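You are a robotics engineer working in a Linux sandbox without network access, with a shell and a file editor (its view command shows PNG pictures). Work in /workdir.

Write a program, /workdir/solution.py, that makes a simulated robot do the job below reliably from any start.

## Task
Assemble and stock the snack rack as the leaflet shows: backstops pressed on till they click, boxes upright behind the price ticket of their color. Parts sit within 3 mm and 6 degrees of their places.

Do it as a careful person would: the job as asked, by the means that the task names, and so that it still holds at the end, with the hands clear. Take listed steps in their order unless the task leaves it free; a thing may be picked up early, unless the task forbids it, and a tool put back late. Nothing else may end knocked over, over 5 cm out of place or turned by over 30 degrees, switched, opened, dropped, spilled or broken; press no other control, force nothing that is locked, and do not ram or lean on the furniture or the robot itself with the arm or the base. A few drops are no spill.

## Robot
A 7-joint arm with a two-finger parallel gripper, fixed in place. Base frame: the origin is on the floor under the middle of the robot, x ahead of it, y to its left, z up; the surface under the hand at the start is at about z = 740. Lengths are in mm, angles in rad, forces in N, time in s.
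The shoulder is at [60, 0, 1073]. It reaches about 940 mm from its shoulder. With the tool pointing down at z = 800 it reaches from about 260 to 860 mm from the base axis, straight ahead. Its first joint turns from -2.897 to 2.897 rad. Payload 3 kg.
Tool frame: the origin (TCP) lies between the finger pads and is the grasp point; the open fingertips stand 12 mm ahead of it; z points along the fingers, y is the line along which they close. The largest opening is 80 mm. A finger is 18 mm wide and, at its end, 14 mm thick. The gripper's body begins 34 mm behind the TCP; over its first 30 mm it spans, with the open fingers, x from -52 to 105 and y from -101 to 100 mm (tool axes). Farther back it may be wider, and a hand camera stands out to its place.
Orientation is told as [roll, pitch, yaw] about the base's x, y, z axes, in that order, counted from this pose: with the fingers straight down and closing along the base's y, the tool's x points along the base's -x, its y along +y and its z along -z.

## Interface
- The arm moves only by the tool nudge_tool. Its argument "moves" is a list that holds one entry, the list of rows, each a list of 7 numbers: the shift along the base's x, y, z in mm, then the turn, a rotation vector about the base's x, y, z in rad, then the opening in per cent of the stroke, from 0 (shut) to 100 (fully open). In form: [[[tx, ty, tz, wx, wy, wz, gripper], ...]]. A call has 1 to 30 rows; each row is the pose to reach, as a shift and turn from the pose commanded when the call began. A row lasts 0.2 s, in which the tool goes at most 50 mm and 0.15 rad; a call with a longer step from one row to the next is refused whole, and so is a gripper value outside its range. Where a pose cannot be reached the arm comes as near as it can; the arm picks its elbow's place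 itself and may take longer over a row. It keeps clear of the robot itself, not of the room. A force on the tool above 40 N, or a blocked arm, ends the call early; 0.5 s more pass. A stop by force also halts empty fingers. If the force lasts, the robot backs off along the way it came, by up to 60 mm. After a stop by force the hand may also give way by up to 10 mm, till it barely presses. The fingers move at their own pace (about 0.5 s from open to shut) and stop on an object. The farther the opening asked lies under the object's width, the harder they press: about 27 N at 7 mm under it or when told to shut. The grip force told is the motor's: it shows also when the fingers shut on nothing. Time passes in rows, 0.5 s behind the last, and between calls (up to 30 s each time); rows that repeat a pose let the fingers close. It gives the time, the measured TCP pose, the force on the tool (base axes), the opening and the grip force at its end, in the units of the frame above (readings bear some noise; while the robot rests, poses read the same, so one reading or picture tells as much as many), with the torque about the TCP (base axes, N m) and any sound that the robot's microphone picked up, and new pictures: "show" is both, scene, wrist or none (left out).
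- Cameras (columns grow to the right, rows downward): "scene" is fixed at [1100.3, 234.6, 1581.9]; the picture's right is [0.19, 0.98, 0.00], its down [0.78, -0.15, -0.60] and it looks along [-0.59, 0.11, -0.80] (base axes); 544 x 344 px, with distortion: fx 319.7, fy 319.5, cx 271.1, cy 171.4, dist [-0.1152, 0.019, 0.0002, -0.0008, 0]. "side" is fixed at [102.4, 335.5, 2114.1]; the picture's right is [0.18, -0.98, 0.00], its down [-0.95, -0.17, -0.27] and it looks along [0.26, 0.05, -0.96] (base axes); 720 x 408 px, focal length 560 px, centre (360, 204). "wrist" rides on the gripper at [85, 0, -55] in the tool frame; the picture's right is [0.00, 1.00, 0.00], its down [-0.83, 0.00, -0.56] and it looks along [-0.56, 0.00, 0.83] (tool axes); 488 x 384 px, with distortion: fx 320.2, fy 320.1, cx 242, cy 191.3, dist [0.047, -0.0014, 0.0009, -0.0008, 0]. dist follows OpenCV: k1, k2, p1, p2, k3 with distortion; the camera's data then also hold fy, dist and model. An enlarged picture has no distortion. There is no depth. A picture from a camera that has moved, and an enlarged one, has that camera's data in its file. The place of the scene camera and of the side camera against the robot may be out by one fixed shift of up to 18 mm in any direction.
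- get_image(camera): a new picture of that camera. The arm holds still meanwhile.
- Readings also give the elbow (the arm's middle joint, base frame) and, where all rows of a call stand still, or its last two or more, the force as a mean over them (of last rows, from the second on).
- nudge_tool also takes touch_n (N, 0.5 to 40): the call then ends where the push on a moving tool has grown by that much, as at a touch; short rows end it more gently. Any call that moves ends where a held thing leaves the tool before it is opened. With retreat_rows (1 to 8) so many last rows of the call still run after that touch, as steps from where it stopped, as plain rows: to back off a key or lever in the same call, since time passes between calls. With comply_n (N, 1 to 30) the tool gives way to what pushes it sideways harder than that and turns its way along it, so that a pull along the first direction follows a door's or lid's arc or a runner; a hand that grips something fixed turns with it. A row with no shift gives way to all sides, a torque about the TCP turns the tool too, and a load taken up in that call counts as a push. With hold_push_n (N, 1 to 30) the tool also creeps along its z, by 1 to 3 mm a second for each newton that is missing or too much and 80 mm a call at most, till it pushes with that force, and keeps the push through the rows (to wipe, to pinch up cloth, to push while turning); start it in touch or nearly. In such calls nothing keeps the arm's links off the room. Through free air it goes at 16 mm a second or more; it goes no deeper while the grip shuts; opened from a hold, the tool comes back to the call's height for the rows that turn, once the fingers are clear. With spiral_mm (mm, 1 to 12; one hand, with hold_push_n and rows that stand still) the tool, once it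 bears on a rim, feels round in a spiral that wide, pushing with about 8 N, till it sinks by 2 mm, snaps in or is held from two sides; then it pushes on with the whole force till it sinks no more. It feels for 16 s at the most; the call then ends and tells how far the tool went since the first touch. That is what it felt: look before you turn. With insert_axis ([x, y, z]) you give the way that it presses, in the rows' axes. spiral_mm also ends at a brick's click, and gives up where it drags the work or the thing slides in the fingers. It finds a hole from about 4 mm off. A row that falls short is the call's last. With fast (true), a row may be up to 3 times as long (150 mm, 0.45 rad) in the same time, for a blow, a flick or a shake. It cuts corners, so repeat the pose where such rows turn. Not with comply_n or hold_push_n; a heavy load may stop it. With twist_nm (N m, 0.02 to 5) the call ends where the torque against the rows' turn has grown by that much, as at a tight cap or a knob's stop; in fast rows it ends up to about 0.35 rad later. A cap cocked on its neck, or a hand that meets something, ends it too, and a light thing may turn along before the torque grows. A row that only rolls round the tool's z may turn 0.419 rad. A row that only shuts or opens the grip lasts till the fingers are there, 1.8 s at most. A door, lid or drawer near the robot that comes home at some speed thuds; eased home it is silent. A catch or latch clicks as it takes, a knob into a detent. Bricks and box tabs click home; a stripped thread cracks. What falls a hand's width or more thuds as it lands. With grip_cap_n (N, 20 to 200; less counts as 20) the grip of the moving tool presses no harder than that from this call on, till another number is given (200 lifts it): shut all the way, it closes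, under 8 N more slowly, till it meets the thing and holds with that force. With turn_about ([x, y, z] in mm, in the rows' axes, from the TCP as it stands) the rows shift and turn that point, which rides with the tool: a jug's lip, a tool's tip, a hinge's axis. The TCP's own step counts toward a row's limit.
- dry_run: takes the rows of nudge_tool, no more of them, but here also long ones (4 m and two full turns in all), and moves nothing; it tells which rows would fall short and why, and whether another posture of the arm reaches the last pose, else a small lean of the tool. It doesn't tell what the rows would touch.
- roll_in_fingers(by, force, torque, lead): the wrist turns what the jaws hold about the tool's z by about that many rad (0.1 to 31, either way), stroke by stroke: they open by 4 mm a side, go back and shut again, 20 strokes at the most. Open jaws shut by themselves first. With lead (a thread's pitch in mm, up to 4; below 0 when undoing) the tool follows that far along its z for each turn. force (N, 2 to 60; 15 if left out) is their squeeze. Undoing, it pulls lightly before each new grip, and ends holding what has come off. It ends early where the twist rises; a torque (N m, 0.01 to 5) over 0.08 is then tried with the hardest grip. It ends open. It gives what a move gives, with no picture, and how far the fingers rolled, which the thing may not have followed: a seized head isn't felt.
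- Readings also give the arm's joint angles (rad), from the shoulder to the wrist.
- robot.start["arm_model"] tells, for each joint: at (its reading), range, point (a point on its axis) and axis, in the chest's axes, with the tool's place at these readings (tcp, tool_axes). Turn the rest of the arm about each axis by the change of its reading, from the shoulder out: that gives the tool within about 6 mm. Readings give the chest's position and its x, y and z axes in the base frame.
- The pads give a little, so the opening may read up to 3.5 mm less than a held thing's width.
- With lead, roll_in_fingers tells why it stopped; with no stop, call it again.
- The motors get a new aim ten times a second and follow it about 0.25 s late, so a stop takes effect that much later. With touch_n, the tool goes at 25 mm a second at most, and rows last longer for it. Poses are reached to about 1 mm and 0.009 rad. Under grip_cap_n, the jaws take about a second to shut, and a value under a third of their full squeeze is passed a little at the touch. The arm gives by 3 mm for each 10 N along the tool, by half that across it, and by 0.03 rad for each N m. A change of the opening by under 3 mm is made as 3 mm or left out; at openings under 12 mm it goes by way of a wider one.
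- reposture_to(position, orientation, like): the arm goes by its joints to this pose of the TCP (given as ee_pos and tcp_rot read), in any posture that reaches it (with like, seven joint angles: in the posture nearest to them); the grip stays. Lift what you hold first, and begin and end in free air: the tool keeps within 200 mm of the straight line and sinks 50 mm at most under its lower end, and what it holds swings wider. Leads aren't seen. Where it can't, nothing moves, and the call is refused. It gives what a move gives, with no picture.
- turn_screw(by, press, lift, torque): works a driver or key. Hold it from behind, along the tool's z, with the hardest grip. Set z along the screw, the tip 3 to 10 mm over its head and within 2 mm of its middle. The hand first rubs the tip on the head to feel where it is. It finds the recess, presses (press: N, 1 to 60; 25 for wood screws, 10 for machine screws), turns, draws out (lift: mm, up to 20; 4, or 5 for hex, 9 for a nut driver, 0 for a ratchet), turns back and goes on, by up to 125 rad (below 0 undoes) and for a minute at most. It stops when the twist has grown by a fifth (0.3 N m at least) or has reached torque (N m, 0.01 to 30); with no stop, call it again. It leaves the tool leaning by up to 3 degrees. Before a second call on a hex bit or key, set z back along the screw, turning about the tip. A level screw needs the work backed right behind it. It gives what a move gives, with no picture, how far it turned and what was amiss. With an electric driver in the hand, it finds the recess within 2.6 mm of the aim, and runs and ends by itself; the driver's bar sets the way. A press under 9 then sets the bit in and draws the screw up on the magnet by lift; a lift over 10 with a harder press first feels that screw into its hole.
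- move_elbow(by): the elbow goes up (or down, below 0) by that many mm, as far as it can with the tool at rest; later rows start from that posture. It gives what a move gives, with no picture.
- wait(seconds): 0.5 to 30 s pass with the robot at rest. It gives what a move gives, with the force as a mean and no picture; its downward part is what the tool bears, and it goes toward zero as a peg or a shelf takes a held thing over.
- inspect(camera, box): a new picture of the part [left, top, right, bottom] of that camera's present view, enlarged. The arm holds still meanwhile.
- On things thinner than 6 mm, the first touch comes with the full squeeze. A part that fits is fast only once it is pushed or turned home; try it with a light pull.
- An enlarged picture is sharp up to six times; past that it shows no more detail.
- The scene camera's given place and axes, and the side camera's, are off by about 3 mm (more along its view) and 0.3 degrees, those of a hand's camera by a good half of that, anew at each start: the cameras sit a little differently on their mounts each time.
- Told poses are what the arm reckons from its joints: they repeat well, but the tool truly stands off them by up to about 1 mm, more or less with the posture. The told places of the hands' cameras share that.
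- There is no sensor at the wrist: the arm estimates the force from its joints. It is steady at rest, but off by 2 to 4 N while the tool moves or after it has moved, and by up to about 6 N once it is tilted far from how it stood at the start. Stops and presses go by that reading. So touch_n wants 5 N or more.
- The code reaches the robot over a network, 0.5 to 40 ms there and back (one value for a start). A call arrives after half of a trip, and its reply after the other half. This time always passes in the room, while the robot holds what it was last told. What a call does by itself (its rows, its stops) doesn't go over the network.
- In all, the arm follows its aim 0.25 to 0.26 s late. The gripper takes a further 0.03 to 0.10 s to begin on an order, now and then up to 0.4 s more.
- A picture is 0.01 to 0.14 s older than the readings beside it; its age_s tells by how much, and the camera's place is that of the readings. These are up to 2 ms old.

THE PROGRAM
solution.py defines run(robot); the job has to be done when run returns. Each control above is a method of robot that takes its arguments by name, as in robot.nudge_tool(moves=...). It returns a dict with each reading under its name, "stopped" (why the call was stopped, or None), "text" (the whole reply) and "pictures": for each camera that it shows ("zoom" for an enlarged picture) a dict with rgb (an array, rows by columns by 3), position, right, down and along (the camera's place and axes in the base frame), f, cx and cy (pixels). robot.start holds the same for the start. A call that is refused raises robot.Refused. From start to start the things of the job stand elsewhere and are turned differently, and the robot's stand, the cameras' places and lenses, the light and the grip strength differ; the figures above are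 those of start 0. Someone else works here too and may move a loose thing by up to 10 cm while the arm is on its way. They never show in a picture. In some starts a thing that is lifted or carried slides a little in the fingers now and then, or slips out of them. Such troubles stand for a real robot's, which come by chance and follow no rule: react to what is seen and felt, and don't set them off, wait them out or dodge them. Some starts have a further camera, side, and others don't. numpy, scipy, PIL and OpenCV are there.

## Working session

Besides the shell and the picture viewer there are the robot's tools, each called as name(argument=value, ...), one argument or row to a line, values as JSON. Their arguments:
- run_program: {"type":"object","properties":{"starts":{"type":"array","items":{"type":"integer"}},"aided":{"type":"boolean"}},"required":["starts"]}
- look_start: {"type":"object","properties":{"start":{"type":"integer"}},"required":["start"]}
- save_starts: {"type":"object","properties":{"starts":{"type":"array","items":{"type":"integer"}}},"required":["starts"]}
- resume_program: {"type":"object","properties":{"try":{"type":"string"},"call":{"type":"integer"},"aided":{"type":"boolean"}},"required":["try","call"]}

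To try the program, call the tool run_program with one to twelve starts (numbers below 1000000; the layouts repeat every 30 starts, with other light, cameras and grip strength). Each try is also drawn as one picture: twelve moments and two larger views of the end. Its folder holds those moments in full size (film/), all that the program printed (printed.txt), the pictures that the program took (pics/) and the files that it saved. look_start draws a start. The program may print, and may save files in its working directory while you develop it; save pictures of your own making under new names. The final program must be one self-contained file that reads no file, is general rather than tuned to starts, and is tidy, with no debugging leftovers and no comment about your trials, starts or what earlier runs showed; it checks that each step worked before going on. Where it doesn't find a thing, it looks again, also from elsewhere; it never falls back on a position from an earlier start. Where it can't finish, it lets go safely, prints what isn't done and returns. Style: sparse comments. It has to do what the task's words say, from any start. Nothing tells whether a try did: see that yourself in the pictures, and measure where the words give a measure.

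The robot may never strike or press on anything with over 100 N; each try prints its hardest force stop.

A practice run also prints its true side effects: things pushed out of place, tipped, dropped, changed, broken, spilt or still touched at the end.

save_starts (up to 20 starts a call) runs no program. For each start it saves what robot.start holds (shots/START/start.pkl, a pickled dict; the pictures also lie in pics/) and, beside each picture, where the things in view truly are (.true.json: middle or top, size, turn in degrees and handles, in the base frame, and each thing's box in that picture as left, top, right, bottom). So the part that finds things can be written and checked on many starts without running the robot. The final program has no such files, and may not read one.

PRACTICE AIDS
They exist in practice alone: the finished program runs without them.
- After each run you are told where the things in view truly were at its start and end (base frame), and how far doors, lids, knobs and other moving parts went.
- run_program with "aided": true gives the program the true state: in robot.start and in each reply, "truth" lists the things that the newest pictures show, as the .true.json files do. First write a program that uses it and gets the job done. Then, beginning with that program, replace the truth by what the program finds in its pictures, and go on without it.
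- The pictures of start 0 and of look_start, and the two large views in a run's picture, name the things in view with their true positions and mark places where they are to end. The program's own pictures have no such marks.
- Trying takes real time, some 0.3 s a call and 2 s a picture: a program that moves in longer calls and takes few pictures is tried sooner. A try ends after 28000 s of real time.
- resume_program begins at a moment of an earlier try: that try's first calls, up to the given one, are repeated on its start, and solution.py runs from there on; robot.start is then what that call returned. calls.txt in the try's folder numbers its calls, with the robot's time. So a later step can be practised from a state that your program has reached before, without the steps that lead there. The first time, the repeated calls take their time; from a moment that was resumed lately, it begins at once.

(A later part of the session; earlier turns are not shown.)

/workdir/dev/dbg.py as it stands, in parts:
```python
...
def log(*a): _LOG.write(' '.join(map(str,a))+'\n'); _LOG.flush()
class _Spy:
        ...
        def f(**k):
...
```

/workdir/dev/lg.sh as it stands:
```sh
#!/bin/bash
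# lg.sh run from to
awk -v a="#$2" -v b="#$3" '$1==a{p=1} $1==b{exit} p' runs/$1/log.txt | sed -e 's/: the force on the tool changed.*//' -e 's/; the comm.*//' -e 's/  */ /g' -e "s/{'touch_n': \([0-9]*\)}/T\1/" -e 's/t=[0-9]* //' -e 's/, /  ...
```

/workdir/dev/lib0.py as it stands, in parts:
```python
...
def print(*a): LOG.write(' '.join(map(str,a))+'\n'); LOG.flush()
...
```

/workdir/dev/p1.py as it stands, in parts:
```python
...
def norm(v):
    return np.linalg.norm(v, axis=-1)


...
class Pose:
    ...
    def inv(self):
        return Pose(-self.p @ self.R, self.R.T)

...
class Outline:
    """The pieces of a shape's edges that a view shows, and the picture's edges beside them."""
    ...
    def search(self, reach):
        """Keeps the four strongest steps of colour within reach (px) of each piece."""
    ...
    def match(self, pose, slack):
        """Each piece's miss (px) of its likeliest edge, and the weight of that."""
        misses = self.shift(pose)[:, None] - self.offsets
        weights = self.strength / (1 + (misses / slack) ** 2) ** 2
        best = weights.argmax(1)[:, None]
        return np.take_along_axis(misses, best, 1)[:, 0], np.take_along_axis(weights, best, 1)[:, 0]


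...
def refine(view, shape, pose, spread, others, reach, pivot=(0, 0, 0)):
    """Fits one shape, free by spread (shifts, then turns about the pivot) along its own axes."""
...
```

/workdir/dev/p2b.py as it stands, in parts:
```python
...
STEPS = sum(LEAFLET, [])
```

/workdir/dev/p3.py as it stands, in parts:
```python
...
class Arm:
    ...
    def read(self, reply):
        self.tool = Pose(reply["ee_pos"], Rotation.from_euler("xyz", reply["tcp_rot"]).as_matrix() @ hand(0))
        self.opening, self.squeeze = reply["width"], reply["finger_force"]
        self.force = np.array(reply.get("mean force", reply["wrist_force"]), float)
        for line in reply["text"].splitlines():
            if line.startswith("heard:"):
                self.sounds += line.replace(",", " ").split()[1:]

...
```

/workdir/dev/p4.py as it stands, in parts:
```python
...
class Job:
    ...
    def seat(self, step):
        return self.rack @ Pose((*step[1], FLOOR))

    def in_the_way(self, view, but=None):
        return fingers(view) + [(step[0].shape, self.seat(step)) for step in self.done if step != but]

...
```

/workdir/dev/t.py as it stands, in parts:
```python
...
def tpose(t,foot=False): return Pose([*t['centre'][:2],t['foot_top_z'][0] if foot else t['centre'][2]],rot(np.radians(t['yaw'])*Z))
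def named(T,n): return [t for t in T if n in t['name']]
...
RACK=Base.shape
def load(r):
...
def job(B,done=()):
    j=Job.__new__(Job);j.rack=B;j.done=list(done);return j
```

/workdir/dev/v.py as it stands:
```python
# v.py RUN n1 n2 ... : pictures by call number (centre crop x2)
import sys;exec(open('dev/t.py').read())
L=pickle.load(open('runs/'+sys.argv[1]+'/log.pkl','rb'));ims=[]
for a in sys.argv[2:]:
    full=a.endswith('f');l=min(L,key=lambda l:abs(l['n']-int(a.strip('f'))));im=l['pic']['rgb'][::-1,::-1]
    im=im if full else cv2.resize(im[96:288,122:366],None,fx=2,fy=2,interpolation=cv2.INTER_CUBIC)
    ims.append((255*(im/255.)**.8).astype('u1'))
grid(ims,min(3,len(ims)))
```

run_program(
  starts=[108,105,20,28],
  aided=true,
)

```text
start 108: the program ran to its end; ended at 732 s after 452 calls; force stops 0; side effects: none; picture: runs/025_start108/film.png
truly, at the start (base frame, mm): snack rack base middle [600.0, 427.0, 780.0], turned -47.0 degrees; front fence middle [906.0, 277.0, 770.0], turned -43.0 degrees; lane divider middle [745.0, 249.0, 773.0], turned -43.0 degrees; lane divider middle [785.0, 212.0, 773.0], turned -43.0 degrees; red price ticket middle [873.0, 145.0, 762.0], turned -43.0 degrees; green price ticket middle [913.0, 189.0, 762.0], turned -43.0 degrees; blue price ticket middle [832.0, 100.0, 762.0], turned -43.0 degrees; box of raisins middle [445.0, 700.0, 794.0], turned -52.0 degrees; box of raisins middle [438.0, 580.0, 794.0], turned -52.0 degrees; box of mints middle [500.0, 629.0, 794.0], turned -52.0 degrees; box of mints middle [326.0, 722.0, 794.0], turned -52.0 degrees; box of almonds middle [389.0, 771.0, 794.0], turned -52.0 degrees; box of almonds middle [382.0, 651.0, 794.0], turned -52.0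 degrees; backstop middle [261.0, 667.0, 776.0], turned -52.0 degrees; backstop middle [315.0, 598.0, 776.0], turned -52.0 degrees; backstop middle [369.0, 529.0, 776.0], turned -52.0 degrees
truly, at the end (base frame, mm): snack rack base middle [600.0, 427.0, 780.0], turned -47.0 degrees; front fence middle [567.0, 396.0, 778.0], turned -47.0 degrees; lane divider middle [586.0, 468.0, 781.0], turned -47.0 degrees; lane divider middle [641.0, 410.0, 781.0], turned -47.0 degrees; red price ticket middle [492.0, 436.0, 770.0], turned -47.0 degrees; green price ticket middle [547.0, 377.0, 770.0], turned -47.0 degrees; blue price ticket middle [601.0, 319.0, 770.0], turned -47.0 degrees; box of raisins middle [532.0, 472.0, 802.0], turned -48.0 degrees; box of raisins middle [563.0, 500.0, 802.0], turned -47.0 degrees; box of mints middle [586.0, 414.0, 802.0], turned -47.0 degrees; box of mints middle [617.0, 443.0, 802.0], turned -47.0 degrees; box of almonds middle [641.0, 355.0, 802.0], turned -47.0 degrees; box of almonds middle [672.0, 384.0, 802.0], turned -47.0 degrees; backstop middle [587.0, 524.0, 784.0], turned -47.0 degrees; backstop middle [642.0, 466.0, 784.0], turned -47.0 degrees; backstop middle [696.0, 407.0, 784.0], turned -47.0 degrees
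The rack is assembled and stocked.

start 105: the program ran to its end; ended at 689 s after 438 calls; force stops 0; side effects: none; picture: runs/025_start105/film.png
truly, at the start (base frame, mm): snack rack base middle [595.0, 404.0, 780.0], turned -42.0 degrees; front fence middle [869.0, 231.0, 770.0], turned -39.0 degrees; lane divider middle [710.0, 193.0, 773.0], turned -39.0 degrees; lane divider middle [752.0, 158.0, 773.0], turned -39.0 degrees; red price ticket middle [844.0, 96.0, 762.0], turned -39.0 degrees; green price ticket middle [882.0, 143.0, 762.0], turned -39.0 degrees; blue price ticket middle [806.0, 50.0, 762.0], turned -39.0 degrees; box of raisins middle [419.0, 646.0, 794.0], turned -60.0 degrees; box of raisins middle [396.0, 528.0, 794.0], turned -60.0 degrees; box of mints middle [465.0, 568.0, 794.0], turned -60.0 degrees; box of mints middle [304.0, 683.0, 794.0], turned -60.0 degrees; box of almonds middle [373.0, 723.0, 794.0], turned -60.0 degrees; box of almonds middle [350.0, 605.0, 794.0], turned -60.0 degrees; backstop middle [232.0, 638.0, 776.0], turned -60.0 degrees; backstop middle [277.0, 562.0, 776.0], turned -60.0 degrees; backstop middle [321.0, 486.0, 776.0], turned -60.0 degrees
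truly, at the end (base frame, mm): snack rack base middle [595.0, 404.0, 780.0], turned -42.0 degrees; front fence middle [565.0, 370.0, 778.0], turned -42.0 degrees; lane divider middle [578.0, 444.0, 781.0], turned -42.0 degrees; lane divider middle [637.0, 391.0, 781.0], turned -42.0 degrees; red price ticket middle [487.0, 403.0, 770.0], turned -42.0 degrees; green price ticket middle [547.0, 350.0, 770.0], turned -42.0 degrees; blue price ticket middle [606.0, 296.0, 770.0], turned -42.0 degrees; box of raisins middle [524.0, 443.0, 802.0], turned -42.0 degrees; box of raisins middle [551.0, 474.0, 802.0], turned -42.0 degrees; box of mints middle [583.0, 390.0, 802.0], turned -42.0 degrees; box of mints middle [611.0, 421.0, 802.0], turned -42.0 degrees; box of almonds middle [642.0, 336.0, 802.0], turned -42.0 degrees; box of almonds middle [671.0, 368.0, 802.0], turned -42.0 degrees; backstop middle [574.0, 500.0, 784.0], turned -42.0 degrees; backstop middle [633.0, 446.0, 784.0], turned -42.0 degrees; backstop middle [693.0, 393.0, 784.0], turned -42.0 degrees
The rack is assembled and stocked.

start 20: the program ran to its end; ended at 1680 s after 698 calls; force stops 0; side effects: none; picture: runs/025_start20/film.png
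truly, at the start (base frame, mm): snack rack base middle [508.0, 470.0, 780.0], turned -48.0 degrees; front fence middle [805.0, 323.0, 770.0], turned -45.0 degrees; lane divider middle [642.0, 301.0, 773.0], turned -45.0 degrees; lane divider middle [682.0, 262.0, 773.0], turned -45.0 degrees; red price ticket middle [767.0, 192.0, 762.0], turned -45.0 degrees; green price ticket middle [809.0, 234.0, 762.0], turned -45.0 degrees; blue price ticket middle [725.0, 149.0, 762.0], turned -45.0 degrees; box of raisins middle [337.0, 732.0, 794.0], turned -52.0 degrees; box of raisins middle [329.0, 612.0, 794.0], turned -52.0 degrees; box of mints middle [392.0, 661.0, 794.0], turned -52.0 degrees; box of mints middle [218.0, 753.0, 794.0], turned -52.0 degrees; box of almonds middle [281.0, 803.0, 794.0], turned -52.0 degrees; box of almonds middle [274.0, 683.0, 794.0], turned -52.0 degrees; backstop middle [153.0, 699.0, 776.0], turned -52.0 degrees; backstop middle [207.0, 630.0, 776.0], turned -52.0 degrees; backstop middle [261.0, 561.0, 776.0], turned -52.0 degrees
truly, at the end (base frame, mm): snack rack base middle [508.0, 470.0, 780.0], turned -48.0 degrees; front fence middle [474.0, 440.0, 778.0], turned -48.0 degrees; lane divider middle [494.0, 511.0, 781.0], turned -48.0 degrees; lane divider middle [548.0, 452.0, 781.0], turned -48.0 degrees; red price ticket middle [769.0, 194.0, 762.0], turned -44.0 degrees; green price ticket middle [810.0, 237.0, 762.0], turned -44.0 degrees; blue price ticket middle [727.0, 151.0, 762.0], turned -44.0 degrees; box of raisins middle [337.0, 732.0, 794.0], turned -52.0 degrees; box of raisins middle [328.0, 611.0, 794.0], turned -52.0 degrees; box of mints middle [392.0, 661.0, 794.0], turned -52.0 degrees; box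 of mints middle [218.0, 754.0, 794.0], turned -52.0 degrees; box of almonds middle [281.0, 803.0, 794.0], turned -52.0 degrees; box of almonds middle [273.0, 682.0, 794.0], turned -52.0 degrees; backstop middle [497.0, 567.0, 784.0], turned -48.0 degrees; backstop middle [550.0, 508.0, 784.0], turned -48.0 degrees; backstop middle [604.0, 448.0, 784.0], turned -48.0 degrees
could not fit the green box at x = 0, y = 23: out of reach
could not fit the red box at x = -80, y = 23: out of reach
could not fit the blue box at x = 80, y = 23: out of reach
not done: green box at x = 0, y = 23; red box at x = -80, y = 23; blue box at x = 80, y = 23; green box at x = 0, y = -19.2; red box at x = -80, y = -19.2; blue box at x = 80, y = -19.2; blue ticket at x = 80, y = -73.6; red ticket at x = -80, y = -73.6; green ticket at x = 0, y = -73.6

start 28: the program ran to its end; ended at 1850 s after 1036 calls; force stops 2, the hardest at 42 N; side effects: none; picture: runs/025_start28/film.png
truly, at the start (base frame, mm): snack rack base middle [536.0, 490.0, 780.0], turned -40.0 degrees; front fence middle [796.0, 284.0, 770.0], turned -50.0 degrees; lane divider middle [632.0, 277.0, 773.0], turned -50.0 degrees; lane divider middle [667.0, 235.0, 773.0], turned -50.0 degrees; red price ticket middle [746.0, 157.0, 762.0], turned -50.0 degrees; green price ticket middle [792.0, 196.0, 762.0], turned -50.0 degrees; blue price ticket middle [700.0, 119.0, 762.0], turned -50.0 degrees; box of raisins middle [361.0, 742.0, 794.0], turned -48.0 degrees; box of raisins middle [362.0, 621.0, 794.0], turned -48.0 degrees; box of mints middle [421.0, 675.0, 794.0], turned -48.0 degrees; box of mints middle [241.0, 754.0, 794.0], turned -48.0 degrees; box of almonds middle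 [300.0, 808.0, 794.0], turned -48.0 degrees; box of almonds middle [302.0, 688.0, 794.0], turned -48.0 degrees; backstop middle [179.0, 696.0, 776.0], turned -48.0 degrees; backstop middle [239.0, 630.0, 776.0], turned -48.0 degrees; backstop middle [298.0, 565.0, 776.0], turned -48.0 degrees
truly, at the end (base frame, mm): snack rack base middle [535.0, 489.0, 780.0], turned -41.0 degrees; front fence middle [506.0, 455.0, 778.0], turned -41.0 degrees; lane divider middle [517.0, 529.0, 781.0], turned -41.0 degrees; lane divider middle [577.0, 476.0, 781.0], turned -41.0 degrees; red price ticket middle [427.0, 486.0, 770.0], turned -41.0 degrees; green price ticket middle [487.0, 433.0, 776.0], turned -40.0 degrees; blue price ticket middle [548.0, 381.0, 770.0], turned -41.0 degrees; box of raisins middle [463.0, 526.0, 802.0], turned -41.0 degrees; box of raisins middle [490.0, 558.0, 802.0], turned -41.0 degrees; box of mints middle [523.0, 474.0, 802.0], turned -41.0 degrees; box of mints middle [550.0, 506.0, 802.0], turned -41.0 degrees; box of almonds middle [584.0, 420.0, 802.0], turned -41.0 degrees; box of almonds middle [611.0, 454.0, 802.0], turned -41.0 degrees; backstop middle [512.0, 584.0, 784.0], turned -40.0 degrees; backstop middle [573.0, 532.0, 784.0], turned -41.0 degrees; backstop middle [633.0, 479.0, 784.0], turned -41.0 degrees
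could not fit the green ticket at x = 0, y = -73.6: it was not found
not done: green ticket at x = 0, y = -73.6
```

```bash
cd /workdir; for s in 108 105 20 28; do echo == $s; grep -a 'FALS\|check\|rack?\|TROUBLE\|AGAIN\|UNTANG\|passed its' runs/025_start$s/log.txt | sed 's/  */ /g; s/np.float64//; s/array//' | cut -c1-130 | head -24; done
```

```text
== 108
rack? [((0.36), ([604.48, 427.84, 740.37]))]
FALSIFIED 3 50
TROUBLE the rack is not where it was
AGAIN do the rack is not where it was
 check 0.16 moved 16.1 base err [-16.4 33.2 -0.5] yaw 2.6 tilt 0.0/0
rack? [((0.34), ([599.05, 426.43, 739.8 ]))]
 check 0.70 moved 1.7 base err [ 0.1 0.5 -0.5] yaw -0.0 tilt 0.0/0
TROUBLE stopped in row 4: the held thing left the tool
AGAIN do stopped in row 4: the held thing left the tool
 check 0.71 moved 0.2 base err [-0.2 0.3 -0.5] yaw -0.1 tilt 0.0/0
FALSIFIED 7 50
TROUBLE the rack is not where it was
AGAIN do the rack is not where it was
 check 0.28 moved 8.7 base err [ 36.2 -19.5 -0.5] yaw -1.1 tilt 0.0/0
rack? [((0.28), ([599.69, 426.89, 739.47]))]
rack? [((0.32), ([600.44, 426.52, 739.63]))]
 check 0.73 moved 0.6 base err [ 0.1 0.2 -0.5] yaw -0.0 tilt 0.0/0
FALSIFIED 9 80
TROUBLE the rack is not where it was
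AGAIN do the rack is not where it was
 check 0.14 moved 12.5 base err [ 62.8 -49. -0.5] yaw 12.3 tilt 0.0/0
rack? [((0.21), ([613.39, 441.88, 739.41]))]
rack? [((0.18), ([595.39, 431.36, 739.92]))]
rack? [((0.24), ([599.65, 426.86, 739.58]))]
== 105
rack? [((0.39), ([597.07, 403.86, 739.84]))]
FALSIFIED 5 50
TROUBLE the rack is not where it was
AGAIN do the rack is not where it was
 check 0.21 moved 9.6 base err [-51.1 -8.2 -0.5] yaw 8.8 tilt 0.0/0
rack? [((0.3), ([595.28, 403.75, 739.5 ]))]
 check 0.63 moved 0.8 base err [ 0.4 0. -0.5] yaw 0.1 tilt 0.0/0
FALSIFIED 7 50
TROUBLE the rack is not where it was
AGAIN do the rack is not where it was
 check 0.23 moved 13.4 base err [-29.7 -23.7 -0.5] yaw -6.1 tilt 0.0/0
rack? [((0.3), ([594.65, 403.67, 739.23]))]
 check 0.69 moved 0.8 base err [ 0.5 0.1 -0.5] yaw 0.0 tilt 0.0/0
FALSIFIED 9 50
TROUBLE the rack is not where it was
AGAIN do the rack is not where it was
 check 0.31 moved 14.3 base err [37.3 18.9 -0.5] yaw 0.2 tilt 0.0/0
rack? [((0.27), ([595.01, 405.16, 739.56]))]
rack? [((0.1), ([782.39, 100.35, 740.15]))]
rack? [((0.27), ([595.84, 403.84, 739.85]))]
rack? [((0.1), ([702.44, -93.05, 740.41]))]
rack? [((0.14), ([601.76, 409.4 , 739.94]))]
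rack? [((0.09), ([ 139.31, -630.65, 739.99]))]
rack? [((0.05), ([-27.05, 523.54, 739.8 ]))]
== 20
rack? [((0.32), ([507.3 , 469.57, 739.97]))]
FALSIFIED 2 25
TROUBLE the rack is not where it was
AGAIN do the rack is not where it was
 check 0.28 moved 8.1 base err [-2.5 28.9 0.1] yaw -0.1 tilt 0.0/0
rack? [((0.32), ([508.82, 470.35, 739.55]))]
 check 0.69 moved 1.1 base err [0.2 0.5 0.1] yaw -0.1 tilt 0.0/0
FALSIFIED 6 50
TROUBLE the rack is not where it was
AGAIN do the rack is not where it was
 check 0.21 moved 14.2 base err [ 17.1 -35.6 0.1] yaw -0.6 tilt 0.0/0
rack? [((0.26), ([508.39, 470.21, 739.61]))]
rack? [((0.26), ([508.14, 469.89, 740.58]))]
rack? [((0.2), ([508. , 468.79, 740.23]))]
rack? [((0.08), ([488.11, -44.58, 739.84]))]
rack? [((0.06), ([ 42.28, 450.38, 740.03]))]
rack? [((0.07), ([564.55, -39.99, 740.11]))]
AGAIN do out of reach
 check 0.18 moved 7.3 base err [ 17. -50.6 0.1] yaw -0.3 tilt 0.0/0
rack? [((0.26), ([508.72, 469.85, 739.66]))]
rack? [((0.26), ([507.88, 470.8 , 740.65]))]
rack? [((0.19), ([507.92, 468.99, 740.59]))]
rack? [((0.09), ([736.07, 231.28, 739.66]))]
rack? [((0.05), ([-43.91, 538.1 , 740.08]))]
== 28
rack? [((0.38), ([536.5 , 490.68, 739.06]))]
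FALSIFIED 5 25
TROUBLE the rack is not where it was
AGAIN do the rack is not where it was
 check 0.31 moved 12.3 base err [ 1.8 -14.3 -0.1] yaw 3.4 tilt 0.0/0
rack? [((0.31), ([537.19, 489.07, 740.02]))]
 check 0.65 moved 1.2 base err [ 0.8 0.7 -0.1] yaw -0.3 tilt 0.0/0
TROUBLE stopped in row 4: the held thing left the tool
AGAIN do stopped in row 4: the held thing left the tool
 check 0.64 moved 1.2 base err [ 0.6 0.3 -0.1] yaw -0.3 tilt 0.0/0
AGAIN do it lies where it cannot be taken
 check 0.63 moved 1.0 base err [ 0.9 0.2 -0.1] yaw -0.4 tilt 0.0/0
AGAIN do it was not found
 check 0.63 moved 3.0 base err [ 0.9 0.4 -0.1] yaw 0.1 tilt 0.0/0
FALSIFIED 7 25
TROUBLE the rack is not where it was
AGAIN do the rack is not where it was
 check 0.27 moved 6.8 base err [22.9 3.5 -0.1] yaw 2.8 tilt 0.0/0
rack? [((0.29), ([536.21, 489.82, 739.31]))]
rack? [((0.26), ([530.53, 481.55, 739.1 ]))]
rack? [((0.15), ([544.07, 470.09, 739.96]))]
rack? [((0.09), ([763.3 , 229.03, 739.88]))]
rack? [((0.05), ([-49.32, 544.02, 739.92]))]
rack? [((0.05), ([621.38, -39.69, 740.15]))]
```

```bash
cd /workdir; grep -a -m1 -B5 'AGAIN do out of reach' runs/025_start20/log.txt | sed 's/  */ /g' | cut -c1-200; python3 - <<'E'
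import pickle,numpy as np,re
T=pickle.load(open('runs/025_start20/tr.pkl','rb'))
n=[int(re.search(r'#(\d+)',l)[1]) for l in open('runs/025_start20/log.txt') if 'out of reach' in l and '#' in l][0]
for t in T:
    if n-14<=t['n']<=n: print(t['n'],t['p'],t['q'])
E
grep -av '^      #' runs/025_start28/log.txt | grep -av 'seen\|track\|held\|rack?\|miss\|proud' | sed 's/  */ /g' | cut -c1-120 | awk '/STEP fence/{p=1} p' | awk 'NR<=32 || /STEP ticket/{if(/STEP ticket/)q=1; if(!q)print} q' | head -90
```

```text
 #216 t=360 26 [ 469.2 -606.4 0. ] g61.0 [429.2, -197.9, 1192.6] F [-0.5, -0.5, 1.6] w 61.2 0.0 
 #217 pic 58 wrist
rack? [(np.float64(0.07), array([564.55, -39.99, 740.11]))]
 #218 t=368 30 [-560. 567.5 0. ] g61.0 [-130.2, 369.6, 1192.7] F [-0.9, 0.6, 1.2] w 61.2 0.0 
 #219 t=369 4 [-92.8 -58.5 0. ] g61.0 [-130.1, 369.7, 1192.9] F [-1.6, 0.5, 1.1] w 61.2 0.1 ['out of reach, approached as far as the arm can: row 1 (row 1: the arm ']
AGAIN do out of reach
206 [317.6, 331.2, 1192.9] [1.414, -0.492, -0.407, 2.208, -0.194, 1.393, 0.18]
208 [427.0, 204.5, 1192.4] [1.23, -0.543, -0.571, 2.199, -0.286, 1.421, 0.262]
210 [168.5, 406.4, 1192.7] [1.618, -0.456, -0.25, 2.206, -0.115, 1.382, 0.106]
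212 [479.2, 3.7, 1192.9] [0.951, -0.639, -0.721, 2.19, -0.403, 1.47, 0.372]
214 [-39.3, 408.4, 1192.9] [1.862, -0.443, -0.044, 2.211, -0.017, 1.37, 0.017]
216 [429.2, -197.9, 1192.6] [0.656, -0.768, -0.831, 2.178, -0.539, 1.543, 0.497]
218 [-130.2, 369.6, 1192.7] [2.615, -0.52, -0.452, 2.218, -0.225, 1.4, 0.208]
219 [-130.1, 369.7, 1192.9] [2.613, -0.522, -0.454, 2.218, -0.223, 1.4, 0.209]
STEP fence black (0, -45.6)
tray 0.71 [-1.2 3.35 1.24] -0.026
tray 0.71 [0.95 0.64 0.18] 0.002
 sight 0.73 fence err [-0.1 0.1 0.2] yaw 0.2 tilt 0.3/0
FALSIFIED 5 25
TROUBLE the rack is not where it was
AGAIN do the rack is not where it was
STEP fence black (0, -45.6)
 check 0.31 moved 12.3 base err [ 1.8 -14.3 -0.1] yaw 3.4 tilt 0.0/0
 check 0.65 moved 1.2 base err [ 0.8 0.7 -0.1] yaw -0.3 tilt 0.0/0
 sight 0.75 fence err [-0.2 -0. 0.3] yaw 0.1 tilt 0.1/0
 fallen? 0.00 fence err [ 11.7 -21.4 60.7] yaw -0.1 tilt 151.3/0
 fallen? 0.00 fence err [ 54.4 -87.4 62.4] yaw 89.8 tilt 1.9/0
 fallen? 0.73 fence err [-323.8 7.4 63. ] yaw 9.8 tilt 108.7/0
STEP fence black (0, -45.6)
 check 0.64 moved 1.2 base err [ 0.6 0.3 -0.1] yaw -0.3 tilt 0.0/0
 ledge 0.37148923873901385 200.0 188.07938112705062
 fallen? 0.00 fence err [-331.7 15.8 59.2] yaw 9.8 tilt 125.9/0
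 fallen? 0.00 fence err [-29.9 22. -9.2] yaw 0.1 tilt 27.2/0
 fallen? 0.58 fence err [-269.6 131.9 153.8] yaw 8.2 tilt 52.5/0
tray 0.67 [-1.45 -1.37 0.24] -0.004
 at ledge 236 507 -0.07
AGAIN do it lies where it cannot be taken
STEP fence black (0, -45.6)
 check 0.63 moved 1.0 base err [ 0.9 0.2 -0.1] yaw -0.4 tilt 0.0/0
 fallen? 0.00 fence err [-325.2 -47.7 -32.1] yaw 9.8 tilt 5.7/0
 fallen? 0.74 fence err [335.8 -8. 63.7] yaw -170.5 tilt 104.2/0
tray 0.66 [-0.39 -0.1 0.16] 0.001
 at ledge 191 184 0.08
 rescue grip 52.000000000000014 70.00000000000001 [-109.31 -7.91 24.48] [ 0.17 0.18 -0.97] short -4.8
 fallen? 0.00 fence err [336.5 -11.5 67.5] yaw -171.0 tilt 107.6/0
 fallen? 0.12 fence err [ -44.9 -373.7 4.9] yaw -84.1 tilt 7.0/0
STEP ticket blue (80, -73.6)
 sight 1.02 blue price err [ 0.6 0.5 -0.1] yaw 0.3 tilt 0.3/0
 short -0.0 blue price err [ 0.1 0.3 -0.4] yaw 0.1 tilt 0.0/0
 sight 0.93 blue price err [-0.3 -0.5 0.7] yaw -0.1 tilt 0.3/0
STEP ticket red (-80, -73.6)
 sight 0.97 red price err [-0.1 0.4 0.2] yaw 0.1 tilt 0.8/0
 short -0.2 red price err [ 0.2 0.3 -0.4] yaw 0.0 tilt 0.0/0
 sight 0.90 red price err [-0.1 -0.3 1. ] yaw -0.1 tilt 1.0/0
STEP ticket green (0, -73.6)
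 sight 0.99 green price err [-0.5 0.8 0.3] yaw -0.0 tilt 0.7/0
 fallen? 0.66 green price err [ 3.1 1.7 -3.1] yaw -3.6 tilt 6.3/17
STEP ticket green (0, -73.6)
 check 0.70 moved 3.1 base err [ 0.8 3.9 -0.1] yaw 0.0 tilt 0.0/0
 sight 0.00 green price err [375.9 66.8 -13.8] yaw -10.9 tilt 0.1/17
 fallen? 0.70 green price err [ 2.3 0.4 -1.7] yaw -2.9 tilt 8.5/17
 sight 0.30 green price err [ 1.9 -4.4 -6.4] yaw -18.8 tilt 0.1/17
 fallen? 0.65 green price err [ 2.7 1.1 -2. ] yaw -3.7 tilt 5.0/17
 fallen? 0.71 green price err [ 1. -0.1 0.3] yaw -1.3 tilt 12.4/17
 fallen? 0.58 green price err [ 1.4 0.6 -2.2] yaw 1.9 tilt 6.1/17
AGAIN do it was not found
STEP ticket green (0, -73.6)
 check 0.62 moved 4.8 base err [ 0.8 -0.1 -0.1] yaw 0.3 tilt 0.0/0
 fallen? 0.72 green price err [ 2.6 0.8 -2. ] yaw -2.7 tilt 9.3/17
 sight 0.00 green price err [ 5.3 164. -15.1] yaw -4.0 tilt 0.1/17
 fallen? 0.68 green price err [ 0.2 -1.1 2.4] yaw -1.7 tilt 9.1/17
 fallen? 0.68 green price err [ 2.6 0.6 -0.2] yaw -2.5 tilt 9.1/17
 sight 0.34 green price err [18.2 -2.8 -6.4] yaw 4.3 tilt 0.2/17
 fallen? 0.64 green price err [-0.6 0.8 0.6] yaw -3.6 tilt 4.8/17
 fallen? 0.76 green price err [ 0.9 -0.2 1.2] yaw -0.9 tilt 14.3/17
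 fallen? 0.61 green price err [0.5 0.2 1.8] yaw -2.3 tilt 4.7/17
AGAIN do it was not found
STEP ticket green (0, -73.6)
 check 0.66 moved 0.3 base err [ 0.7 -0.3 -0.1] yaw 0.3 tilt 0.0/0
 fallen? 0.77 green price err [1.6 0.4 0.4] yaw -1.2 tilt 13.7/17
 fallen? 0.62 green price err [ 0.2 1. -5. ] yaw -3.4 tilt 3.0/17
AGAIN do it was not found
STEP ticket green (0, -73.6)
 check 0.65 moved 0.6 base err [ 0.3 -0.3 -0.1] yaw 0.3 tilt 0.0/0
 fallen? 0.73 green price err [ 2.4 1.4 -1.6] yaw -3.6 tilt 8.9/17
AGAIN do stopped in row 16: the force on the tool passed its limit at 42 N (the readings are from after the stop)
STEP ticket green (0, -73.6)
 check 0.63 moved 3.8 base err [ 0.5 3.4 -0.1] yaw 0.4 tilt 0.0/0
 sight 0.00 green price err [ -4.6 163.9 -14.8] yaw 0.7 tilt 0.1/17
 fallen? 0.74 green price err [ 2.1 0.7 -0.8] yaw -2.6 tilt 10.3/17
 fallen? 0.69 green price err [ 2.7 1.4 -2.5] yaw -3.4 tilt 6.2/17
AGAIN do it was not found
STEP ticket green (0, -73.6)
 check 0.57 moved 4.2 base err [ 0.4 -0.1 -0.1] yaw 0.1 tilt 0.0/0
 fallen? 0.73 green price err [ 1.7 0.3 -0.3] yaw -1.8 tilt 11.9/17
 fallen? 0.67 green price err [ 2.8 1.6 -2.8] yaw -3.7 tilt 5.7/17
AGAIN do it was not found
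STEP ticket green (0, -73.6)
 check 0.62 moved 4.2 base err [ 0.8 4. -0.1] yaw 0.2 tilt 0.0/0
 fallen? 0.68 green price err [ 2.5 0.7 -1.3] yaw -3.6 tilt 7.1/17
AGAIN do stopped in row 16: the force on the tool passed its limit at 40 N (the readings are from after the stop)
STEP ticket green (0, -73.6)
 check 0.58 moved 4.5 base err [ 0.3 -0.4 -0.1] yaw 0.2 tilt 0.0/0
 sight 0.00 green price err [ -2.5 164.2 -14.9] yaw 1.3 tilt 0.1/17
```

```bash
cd /workdir; grep -a -B7 -A1 'nudge\|passed its limit at 4. N (the .\]' runs/025_start28/log.txt | sed 's/  */ /g' | cut -c1-150; python3 - <<'E'
import pickle,numpy as np,re
T=pickle.load(open('runs/025_start28/tr.pkl','rb'))
N=[int(re.search(r'#(\d+)',l)[1]) for l in open('runs/025_start28/log.txt') if 'passed its' in l and '#' in l]
for t in T:
    if any(n-4<=t['n']<=n for n in N): print(t['n'],t['p'],t['rot'],t['q'])
E
grep -a -A22 -m1 'STEP ticket green' runs/025_start28/log.txt | sed 's/  */ /g' | cut -c1-170 | tail -12
```

```text
926 [724.9, 313.4, 1067.4] [-0.002, 0.054, 0.443] [0.763, 0.761, -0.555, 1.033, 0.365, 1.492, -0.155]
928 [444.2, 387.7, 1092.7] [0.0, 0.305, 0.794] [1.255, 0.192, -0.504, 1.749, 0.077, 1.529, -0.066]
930 [588.1, 563.3, 838.6] [0.0, -0.354, 0.88] [1.073, 0.881, -0.3, 1.501, 0.496, 0.468, -0.367]
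988 [725.4, 314.1, 1066.0] [0.002, 0.037, 0.442] [0.747, 0.735, -0.513, 1.07, 0.337, 1.45, -0.145]
990 [444.5, 388.7, 1090.8] [0.0, 0.285, 0.789] [1.196, 0.176, -0.436, 1.768, 0.065, 1.497, -0.049]
992 [588.6, 563.0, 841.4] [-0.001, -0.379, 0.895] [1.031, 0.862, -0.246, 1.525, 0.452, 0.424, -0.37]
TROUBLE stopped in row 15: the held thing left the tool
 #754 t=1408 2 [0. 0. 0.] g57.0 [487.9, 434.4, 902.9] F [3.1, 0.8, -2.7] w 57.0 0.0 
 #755 t=1409 4 [ 0. 0. 44.] g57.0 [488.0, 434.6, 946.5] F [2.2, 0.8, -0.7] w 57.0 0.0 
 #756 t=1411 10 [-40.5 -41.2 123. ] g57.0 [447.6, 393.3, 1070.1] F [1.9, -0.5, -2.4] w 57.0 0.1 
 #757 pic 253 wrist
 #758 t=1414 12 [ 38.2 52.5 -143.4] g57.0 [486.0, 445.7, 926.3] F [2.3, -0.8, -0.8] w 57.0 0.1 
 #759 pic 254 wrist
 #760 t=1417 12 [ 4.1 -11.5 0. ] g57.0 [490.1, 434.4, 926.7] F [1.3, 0.1, -1.5] w 57.0 0.0 
 #761 pic 255 wrist
 #762 t=1420 12 [11.6 -4. 0. ] g57.0 [501.5, 430.6, 926.4] F [1.0, -1.5, -2.1] w 57.0 0.1 
 #763 pic 256 wrist
 fallen? 0.66 green price err [ 3.1 1.7 -3.1] yaw -3.6 tilt 6.3/17
```

```bash
cd /workdir; bash dev/lg.sh 025_start28 928 933; bash dev/lg.sh 025_start28 749 755; python3 dev/v.py 025_start28 759 761 763
```

```text
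 #928 12 [-280.8 74.6 24.4] g59.0 [444.2 387.7 1092.7] F [0.9 0.0 -1.5] w 59.1 0.0 
 #929 pic 339 wrist
 seen 0.40 green price err [ -4.6 163.9 -14.8] yaw 0.7 tilt 0.1/17
 #930 16 [ 143.2 174.5 -273.9] g64.0 [588.1 563.3 838.6] F [1.0 -0.4 1.2] w 63.9 0.1 ['stopped in row 16: the force on the tool passed its limit at 42
AGAIN do stopped in row 16: the force on the tool passed its limit at 42 N (the readings are from after the stop)
 #931 5 [ 0. 0. 102.5] g64.0 [588.0 564.2 939.0] F [2.2 -0.2 -2.2] w 63.9 0.1 
STEP ticket green (0 -73.6)
 #932 9 [-101.6 -132. 42.3] g64.0 [486.8 432.1 982.0] F [1.3 0.0 -1.8] w 63.9 0.1 
 #749 6 [ 0. 0. -27.5] g64.0 T7 [780.2 186.2 774.4] F [2.1 0.3 -1.5] w 63.9 0.2 
 #750 2 [0. 0. 0.] g47.0 [780.2 186.2 774.5] F [1.7 0.5 -1.5] w 49.9 21.2 
 #751 4 [ 0. 0. 45.] g47.0 [779.2 186.2 819.7] F [2.3 0.6 -2.4] w 49.9 20.9 
 #752 pic 252 wrist
 held 0.78 slid 0.6 green price err [ 0.1 -0.1 -0.1] yaw 0.3 tilt 0.1/0
 #753 15 [-292.2 248.3 83.5] g47.0 [487.8 434.5 902.9] F [3.1 0.7 -2.6] w 46.9 0.0 ['heard: thud' 'stopped in row 15: the held thing left the tool
TROUBLE stopped in row 15: the held thing left the tool
 #754 2 [0. 0. 0.] g57.0 [487.9 434.4 902.9] F [3.1 0.8 -2.7] w 57.0 0.0 
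```

View /workdir/m.png

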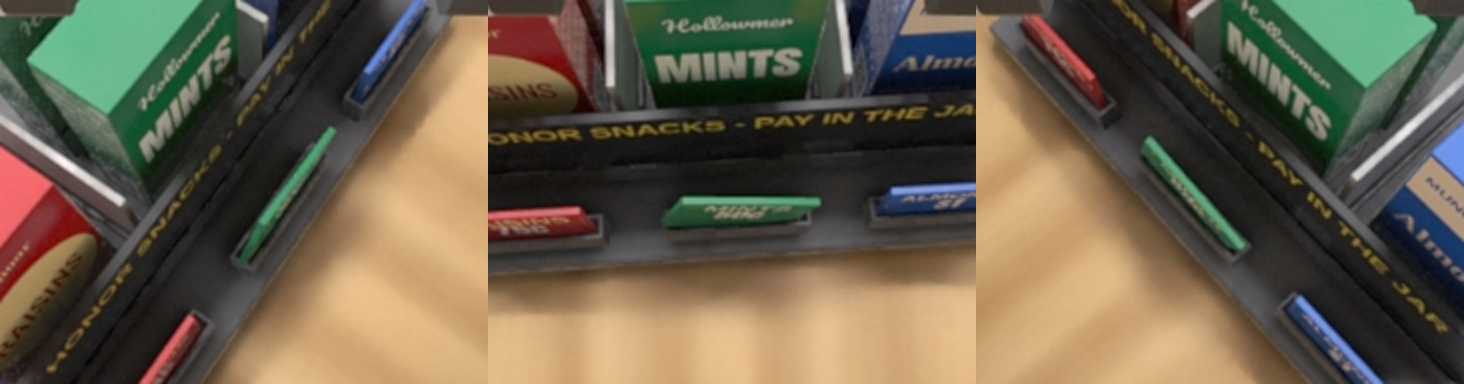

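```bash
cd /workdir; cat runs/01[7-9]_*/log.txt runs/02[0-5]_*/log.txt | grep -a 'fallen? 0.[5-9]' | grep -a 'tilt [0-9.]*/[0-4]$\|[0-9]\] yaw [-0-9.]* tilt \([0-9]\|17[0-9]\)\.[0-9]$' | sed 's/ err.*tilt//; s/\[.*tilt//; s/ *fallen? //' | awk '{printf "%s | ", $0}' | cut -c1-1500; cat > dev/t9.py <<'E'
# offline: check_rack candidates
import sys;exec(open('dev/t.py').read())
for r in sys.argv[1:]:
    V,B=load(r)
    for v in V:
        if v.tag.startswith('check') and float(v.tag.split()[1])>.5:
            t=tpose(named(v.truth,'base')[0]);t=Pose((*t.p[:2],B.p[2]),t.R)
            n=[i for i,s in enumerate(STEPS) if '%s %s %s'%(s[0].name,s[0].colour,s[1])==v.step][0]
            done=[s for s in STEPS if any(norm(t((*s[1],12+s[0].height/2))-x['centre'])<4 for x in v.truth)]
            j=job(t,done);F=[]
            for x,y in itertools.product((-7,0,7),repeat=2):
                p,q=refine(v,RACK,t@Pose((x,y,0)),(4,4,.01,1e-5,1e-5,.04),j.in_the_way(v),8)
                if all(norm(p.p-f[0].p)>1.5 for f in F):
                    k=job(p,done)
                    w=np.concatenate([Outline(v,*b,k.in_the_way(v,s)+[(RACK,p)]*(s is not None)).search(3).match(b[1],2)[1] for s,b in [(None,(RACK,p))]+[(s,(s[0].standing,k.seat(s))) for s in done]])
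                    F.append((p,q,w.mean()))
            print(len(done),*['| %s %.2f %.2f'%(t.inv()(p.p)[:2].round(1),q,w) for p,q,w in sorted(F,key=lambda f:-f[1])[:3]])
    del V
E
timeout 500 python3 dev/t9.py runs/025_start28 runs/025_start105 runs/025_start108
```

```text
0.69 almonds 179.1/0 | 0.56 divider 178.8/2 | 0.77 green price 4.1/0 | 0.84 backstop 0.3/0 | 0.74 fence 58.1/0 | 0.79 fence 52.6/0 | 0.75 fence 52.1/0 | 0.79 blue price 2.0/3 | 0.81 backstop  0.1 | 0.76 blue price  2.1 | 0.77 backstop  0.3 | 0.84 backstop  0.2 | 0.78 backstop  0.4 | 0.83 backstop  0.2 | 0.84 backstop  0.3 | 0.77 backstop  0.2 | 0.83 backstop  0.2 | 0.85 backstop  0.2 | 0.83 backstop  0.1 | 0.79 backstop  0.3 | 0.84 backstop  0.1 | 0.79 backstop  0.4 | 0.82 backstop  0.0 | 0.77 backstop  0.3 | 0.82 backstop  0.2 | 0.77 backstop  0.2 | 0.83 backstop  0.4 | 0.84 backstop  0.2 | 0.78 backstop  0.3 | 0.84 backstop  0.3 | 0.85 backstop  0.3 | 0.80 backstop  0.2 | 0.81 backstop  0.2 | 0.83 backstop  0.2 | 0.87 backstop  0.1 | 0.87 backstop  0.1 | 0.84 backstop  0.1 | 0.85 backstop  0.1 | 0.86 backstop  0.0 | 0.85 backstop  0.1 | 0.87 backstop  0.1 | 0.86 backstop  0.2 | 0.83 backstop  0.2 | 0.85 backstop  0.1 | 0.86 backstop  0.2 | 0.86 backstop  0.1 | 0.86 backstop  0.1 | 0.87 backstop  0.0 | 0.86 backstop  0.1 | 0.87 backstop  0.1 | 0.84 backstop  0.1 | 0.85 backstop  0.1 | 0.86 backstop  0.0 | 0.83 backstop  0.2 | 0.86 backstop  0.1 | 0.86 backstop  0.0 | 0.85 backstop  0.0 | 0.86 backstop  0.2 | 0.72 backstop  0.1 | 0.86 backstop  0.1 | 0.86 backstop  0.1 | 0.86 backstop  0.2 | 0.84 backstop  0.2 | 0.85 backstop  0.1 | 0.84 backstop  0.1 | 0.87 backstop  0.1 | 0.83 backstop  0.1 | 0.87 backstop  0.1 | 0.84 backstop  0.2 | 0.86 backstop  0.1 | 0.84 backstop  0.2 
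5 | [0.8 0.6] 0.65 0.75 | [4.3 0.7] 0.57 0.50 | [-2.5  0.6] 0.55 0.51
5 | [0.6 0.3] 0.64 0.74 | [4.4 0.3] 0.56 0.49 | [-2.7  0.3] 0.55 0.51
5 | [0.9 0.2] 0.63 0.74 | [-2.4  0.2] 0.55 0.51 | [5.  0.1] 0.54 0.48
5 | [0.9 0.4] 0.64 0.74 | [-2.4  0.3] 0.58 0.52 | [4.8 0.4] 0.57 0.49
7 | [1.  0.1] 0.66 0.77 | [4.8 0.2] 0.60 0.54 | [-2.6  0.1] 0.56 0.53
9 | [0.6 0.1] 0.68 0.79 | [4.2 0.2] 0.60 0.57 | [-2.9  0.2] 0.59 0.55
10 | [0.7 0.2] 0.71 0.77 | [4.7 0.2] 0.63 0.53 | [-2.4  0.2] 0.59 0.53
11 | [0.8 0.2] 0.71 0.78 | [0.7 8.4] 0.52 0.43 | [4.9 8.5] 0.44 0.36
12 | [0.8 0.2] 0.72 0.75 | [0.8 8.4] 0.52 0.42 | [-2.4  8.5] 0.41 0.39
14 | [0.8 3.9] 0.65 0.54 | [0.7 0.2] 0.63 0.72 | [5.  3.9] 0.55 0.39
14 | [ 0.8 -0.1] 0.64 0.70 | [1.  3.5] 0.60 0.52 | [2.6 1.5] 0.56 0.49
14 | [ 0.2 -0.4] 0.61 0.66 | [0.8 3.8] 0.60 0.53 | [3.  2.2] 0.53 0.45
14 | [ 0.3 -0.3] 0.64 0.70 | [0.4 3.8] 0.63 0.54 | [4.4 3.7] 0.54 0.41
14 | [ 0.5 -0. ] 0.60 0.70 | [5.1 3.5] 0.52 0.36 | [-0.3  3.6] 0.51 0.44
14 | [ 0.3 -0.1] 0.58 0.71 | [0.5 3.6] 0.58 0.52 | [4.4 3.6] 0.50 0.38
14 | [0.9 4. ] 0.63 0.54 | [0.8 0.1] 0.62 0.71 | [5.4 4. ] 0.55 0.39
14 | [ 0.2 -0.4] 0.60 0.69 | [4.7 3.3] 0.56 0.37 | [-0.8  3.3] 0.53 0.40
14 | [ 0.4 -0.2] 0.58 0.69 | [0.5 3.8] 0.49 0.50 | [4.7 3.6] 0.43 0.35
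5 | [ 0.4 -0. ] 0.63 0.73 | [ 4.2 -0. ] 0.57 0.50 | [-2.8 -0. ] 0.54 0.50
7 | [0.5 0.1] 0.70 0.76 | [4.9 0.1] 0.61 0.51 | [-3.3  0.1] 0.60 0.53
9 | [0.6 0.6] 0.71 0.79 | [-3.3  0.6] 0.67 0.58 | [5.  0.7] 0.65 0.56
12 | [0.6 0.6] 0.72 0.78 | [-0.3  8.3] 0.47 0.42 | [ 0.6 -8.5] 0.45 0.48
3 | [0.1 0.5] 0.70 0.71 | [ 3.4 -8.1] 0.43 0.46 | [-0.2 -8.1] 0.43 0.46
4 | [-0.3  0.2] 0.71 0.77 | [3.1 0.2] 0.62 0.53 | [-3.6 -8.6] 0.43 0.42
7 | [0.1 0.2] 0.74 0.80 | [-3.6  0.2] 0.64 0.55 | [3.6 0.2] 0.61 0.54
9 | [0.1 0.5] 0.73 0.79 | [-3.4  0.5] 0.67 0.58 | [3.5 0.5] 0.65 0.59
12 | [0.  0.2] 0.79 0.80 | [0.  8.2] 0.51 0.44 | [-3.6  8.3] 0.47 0.38
```

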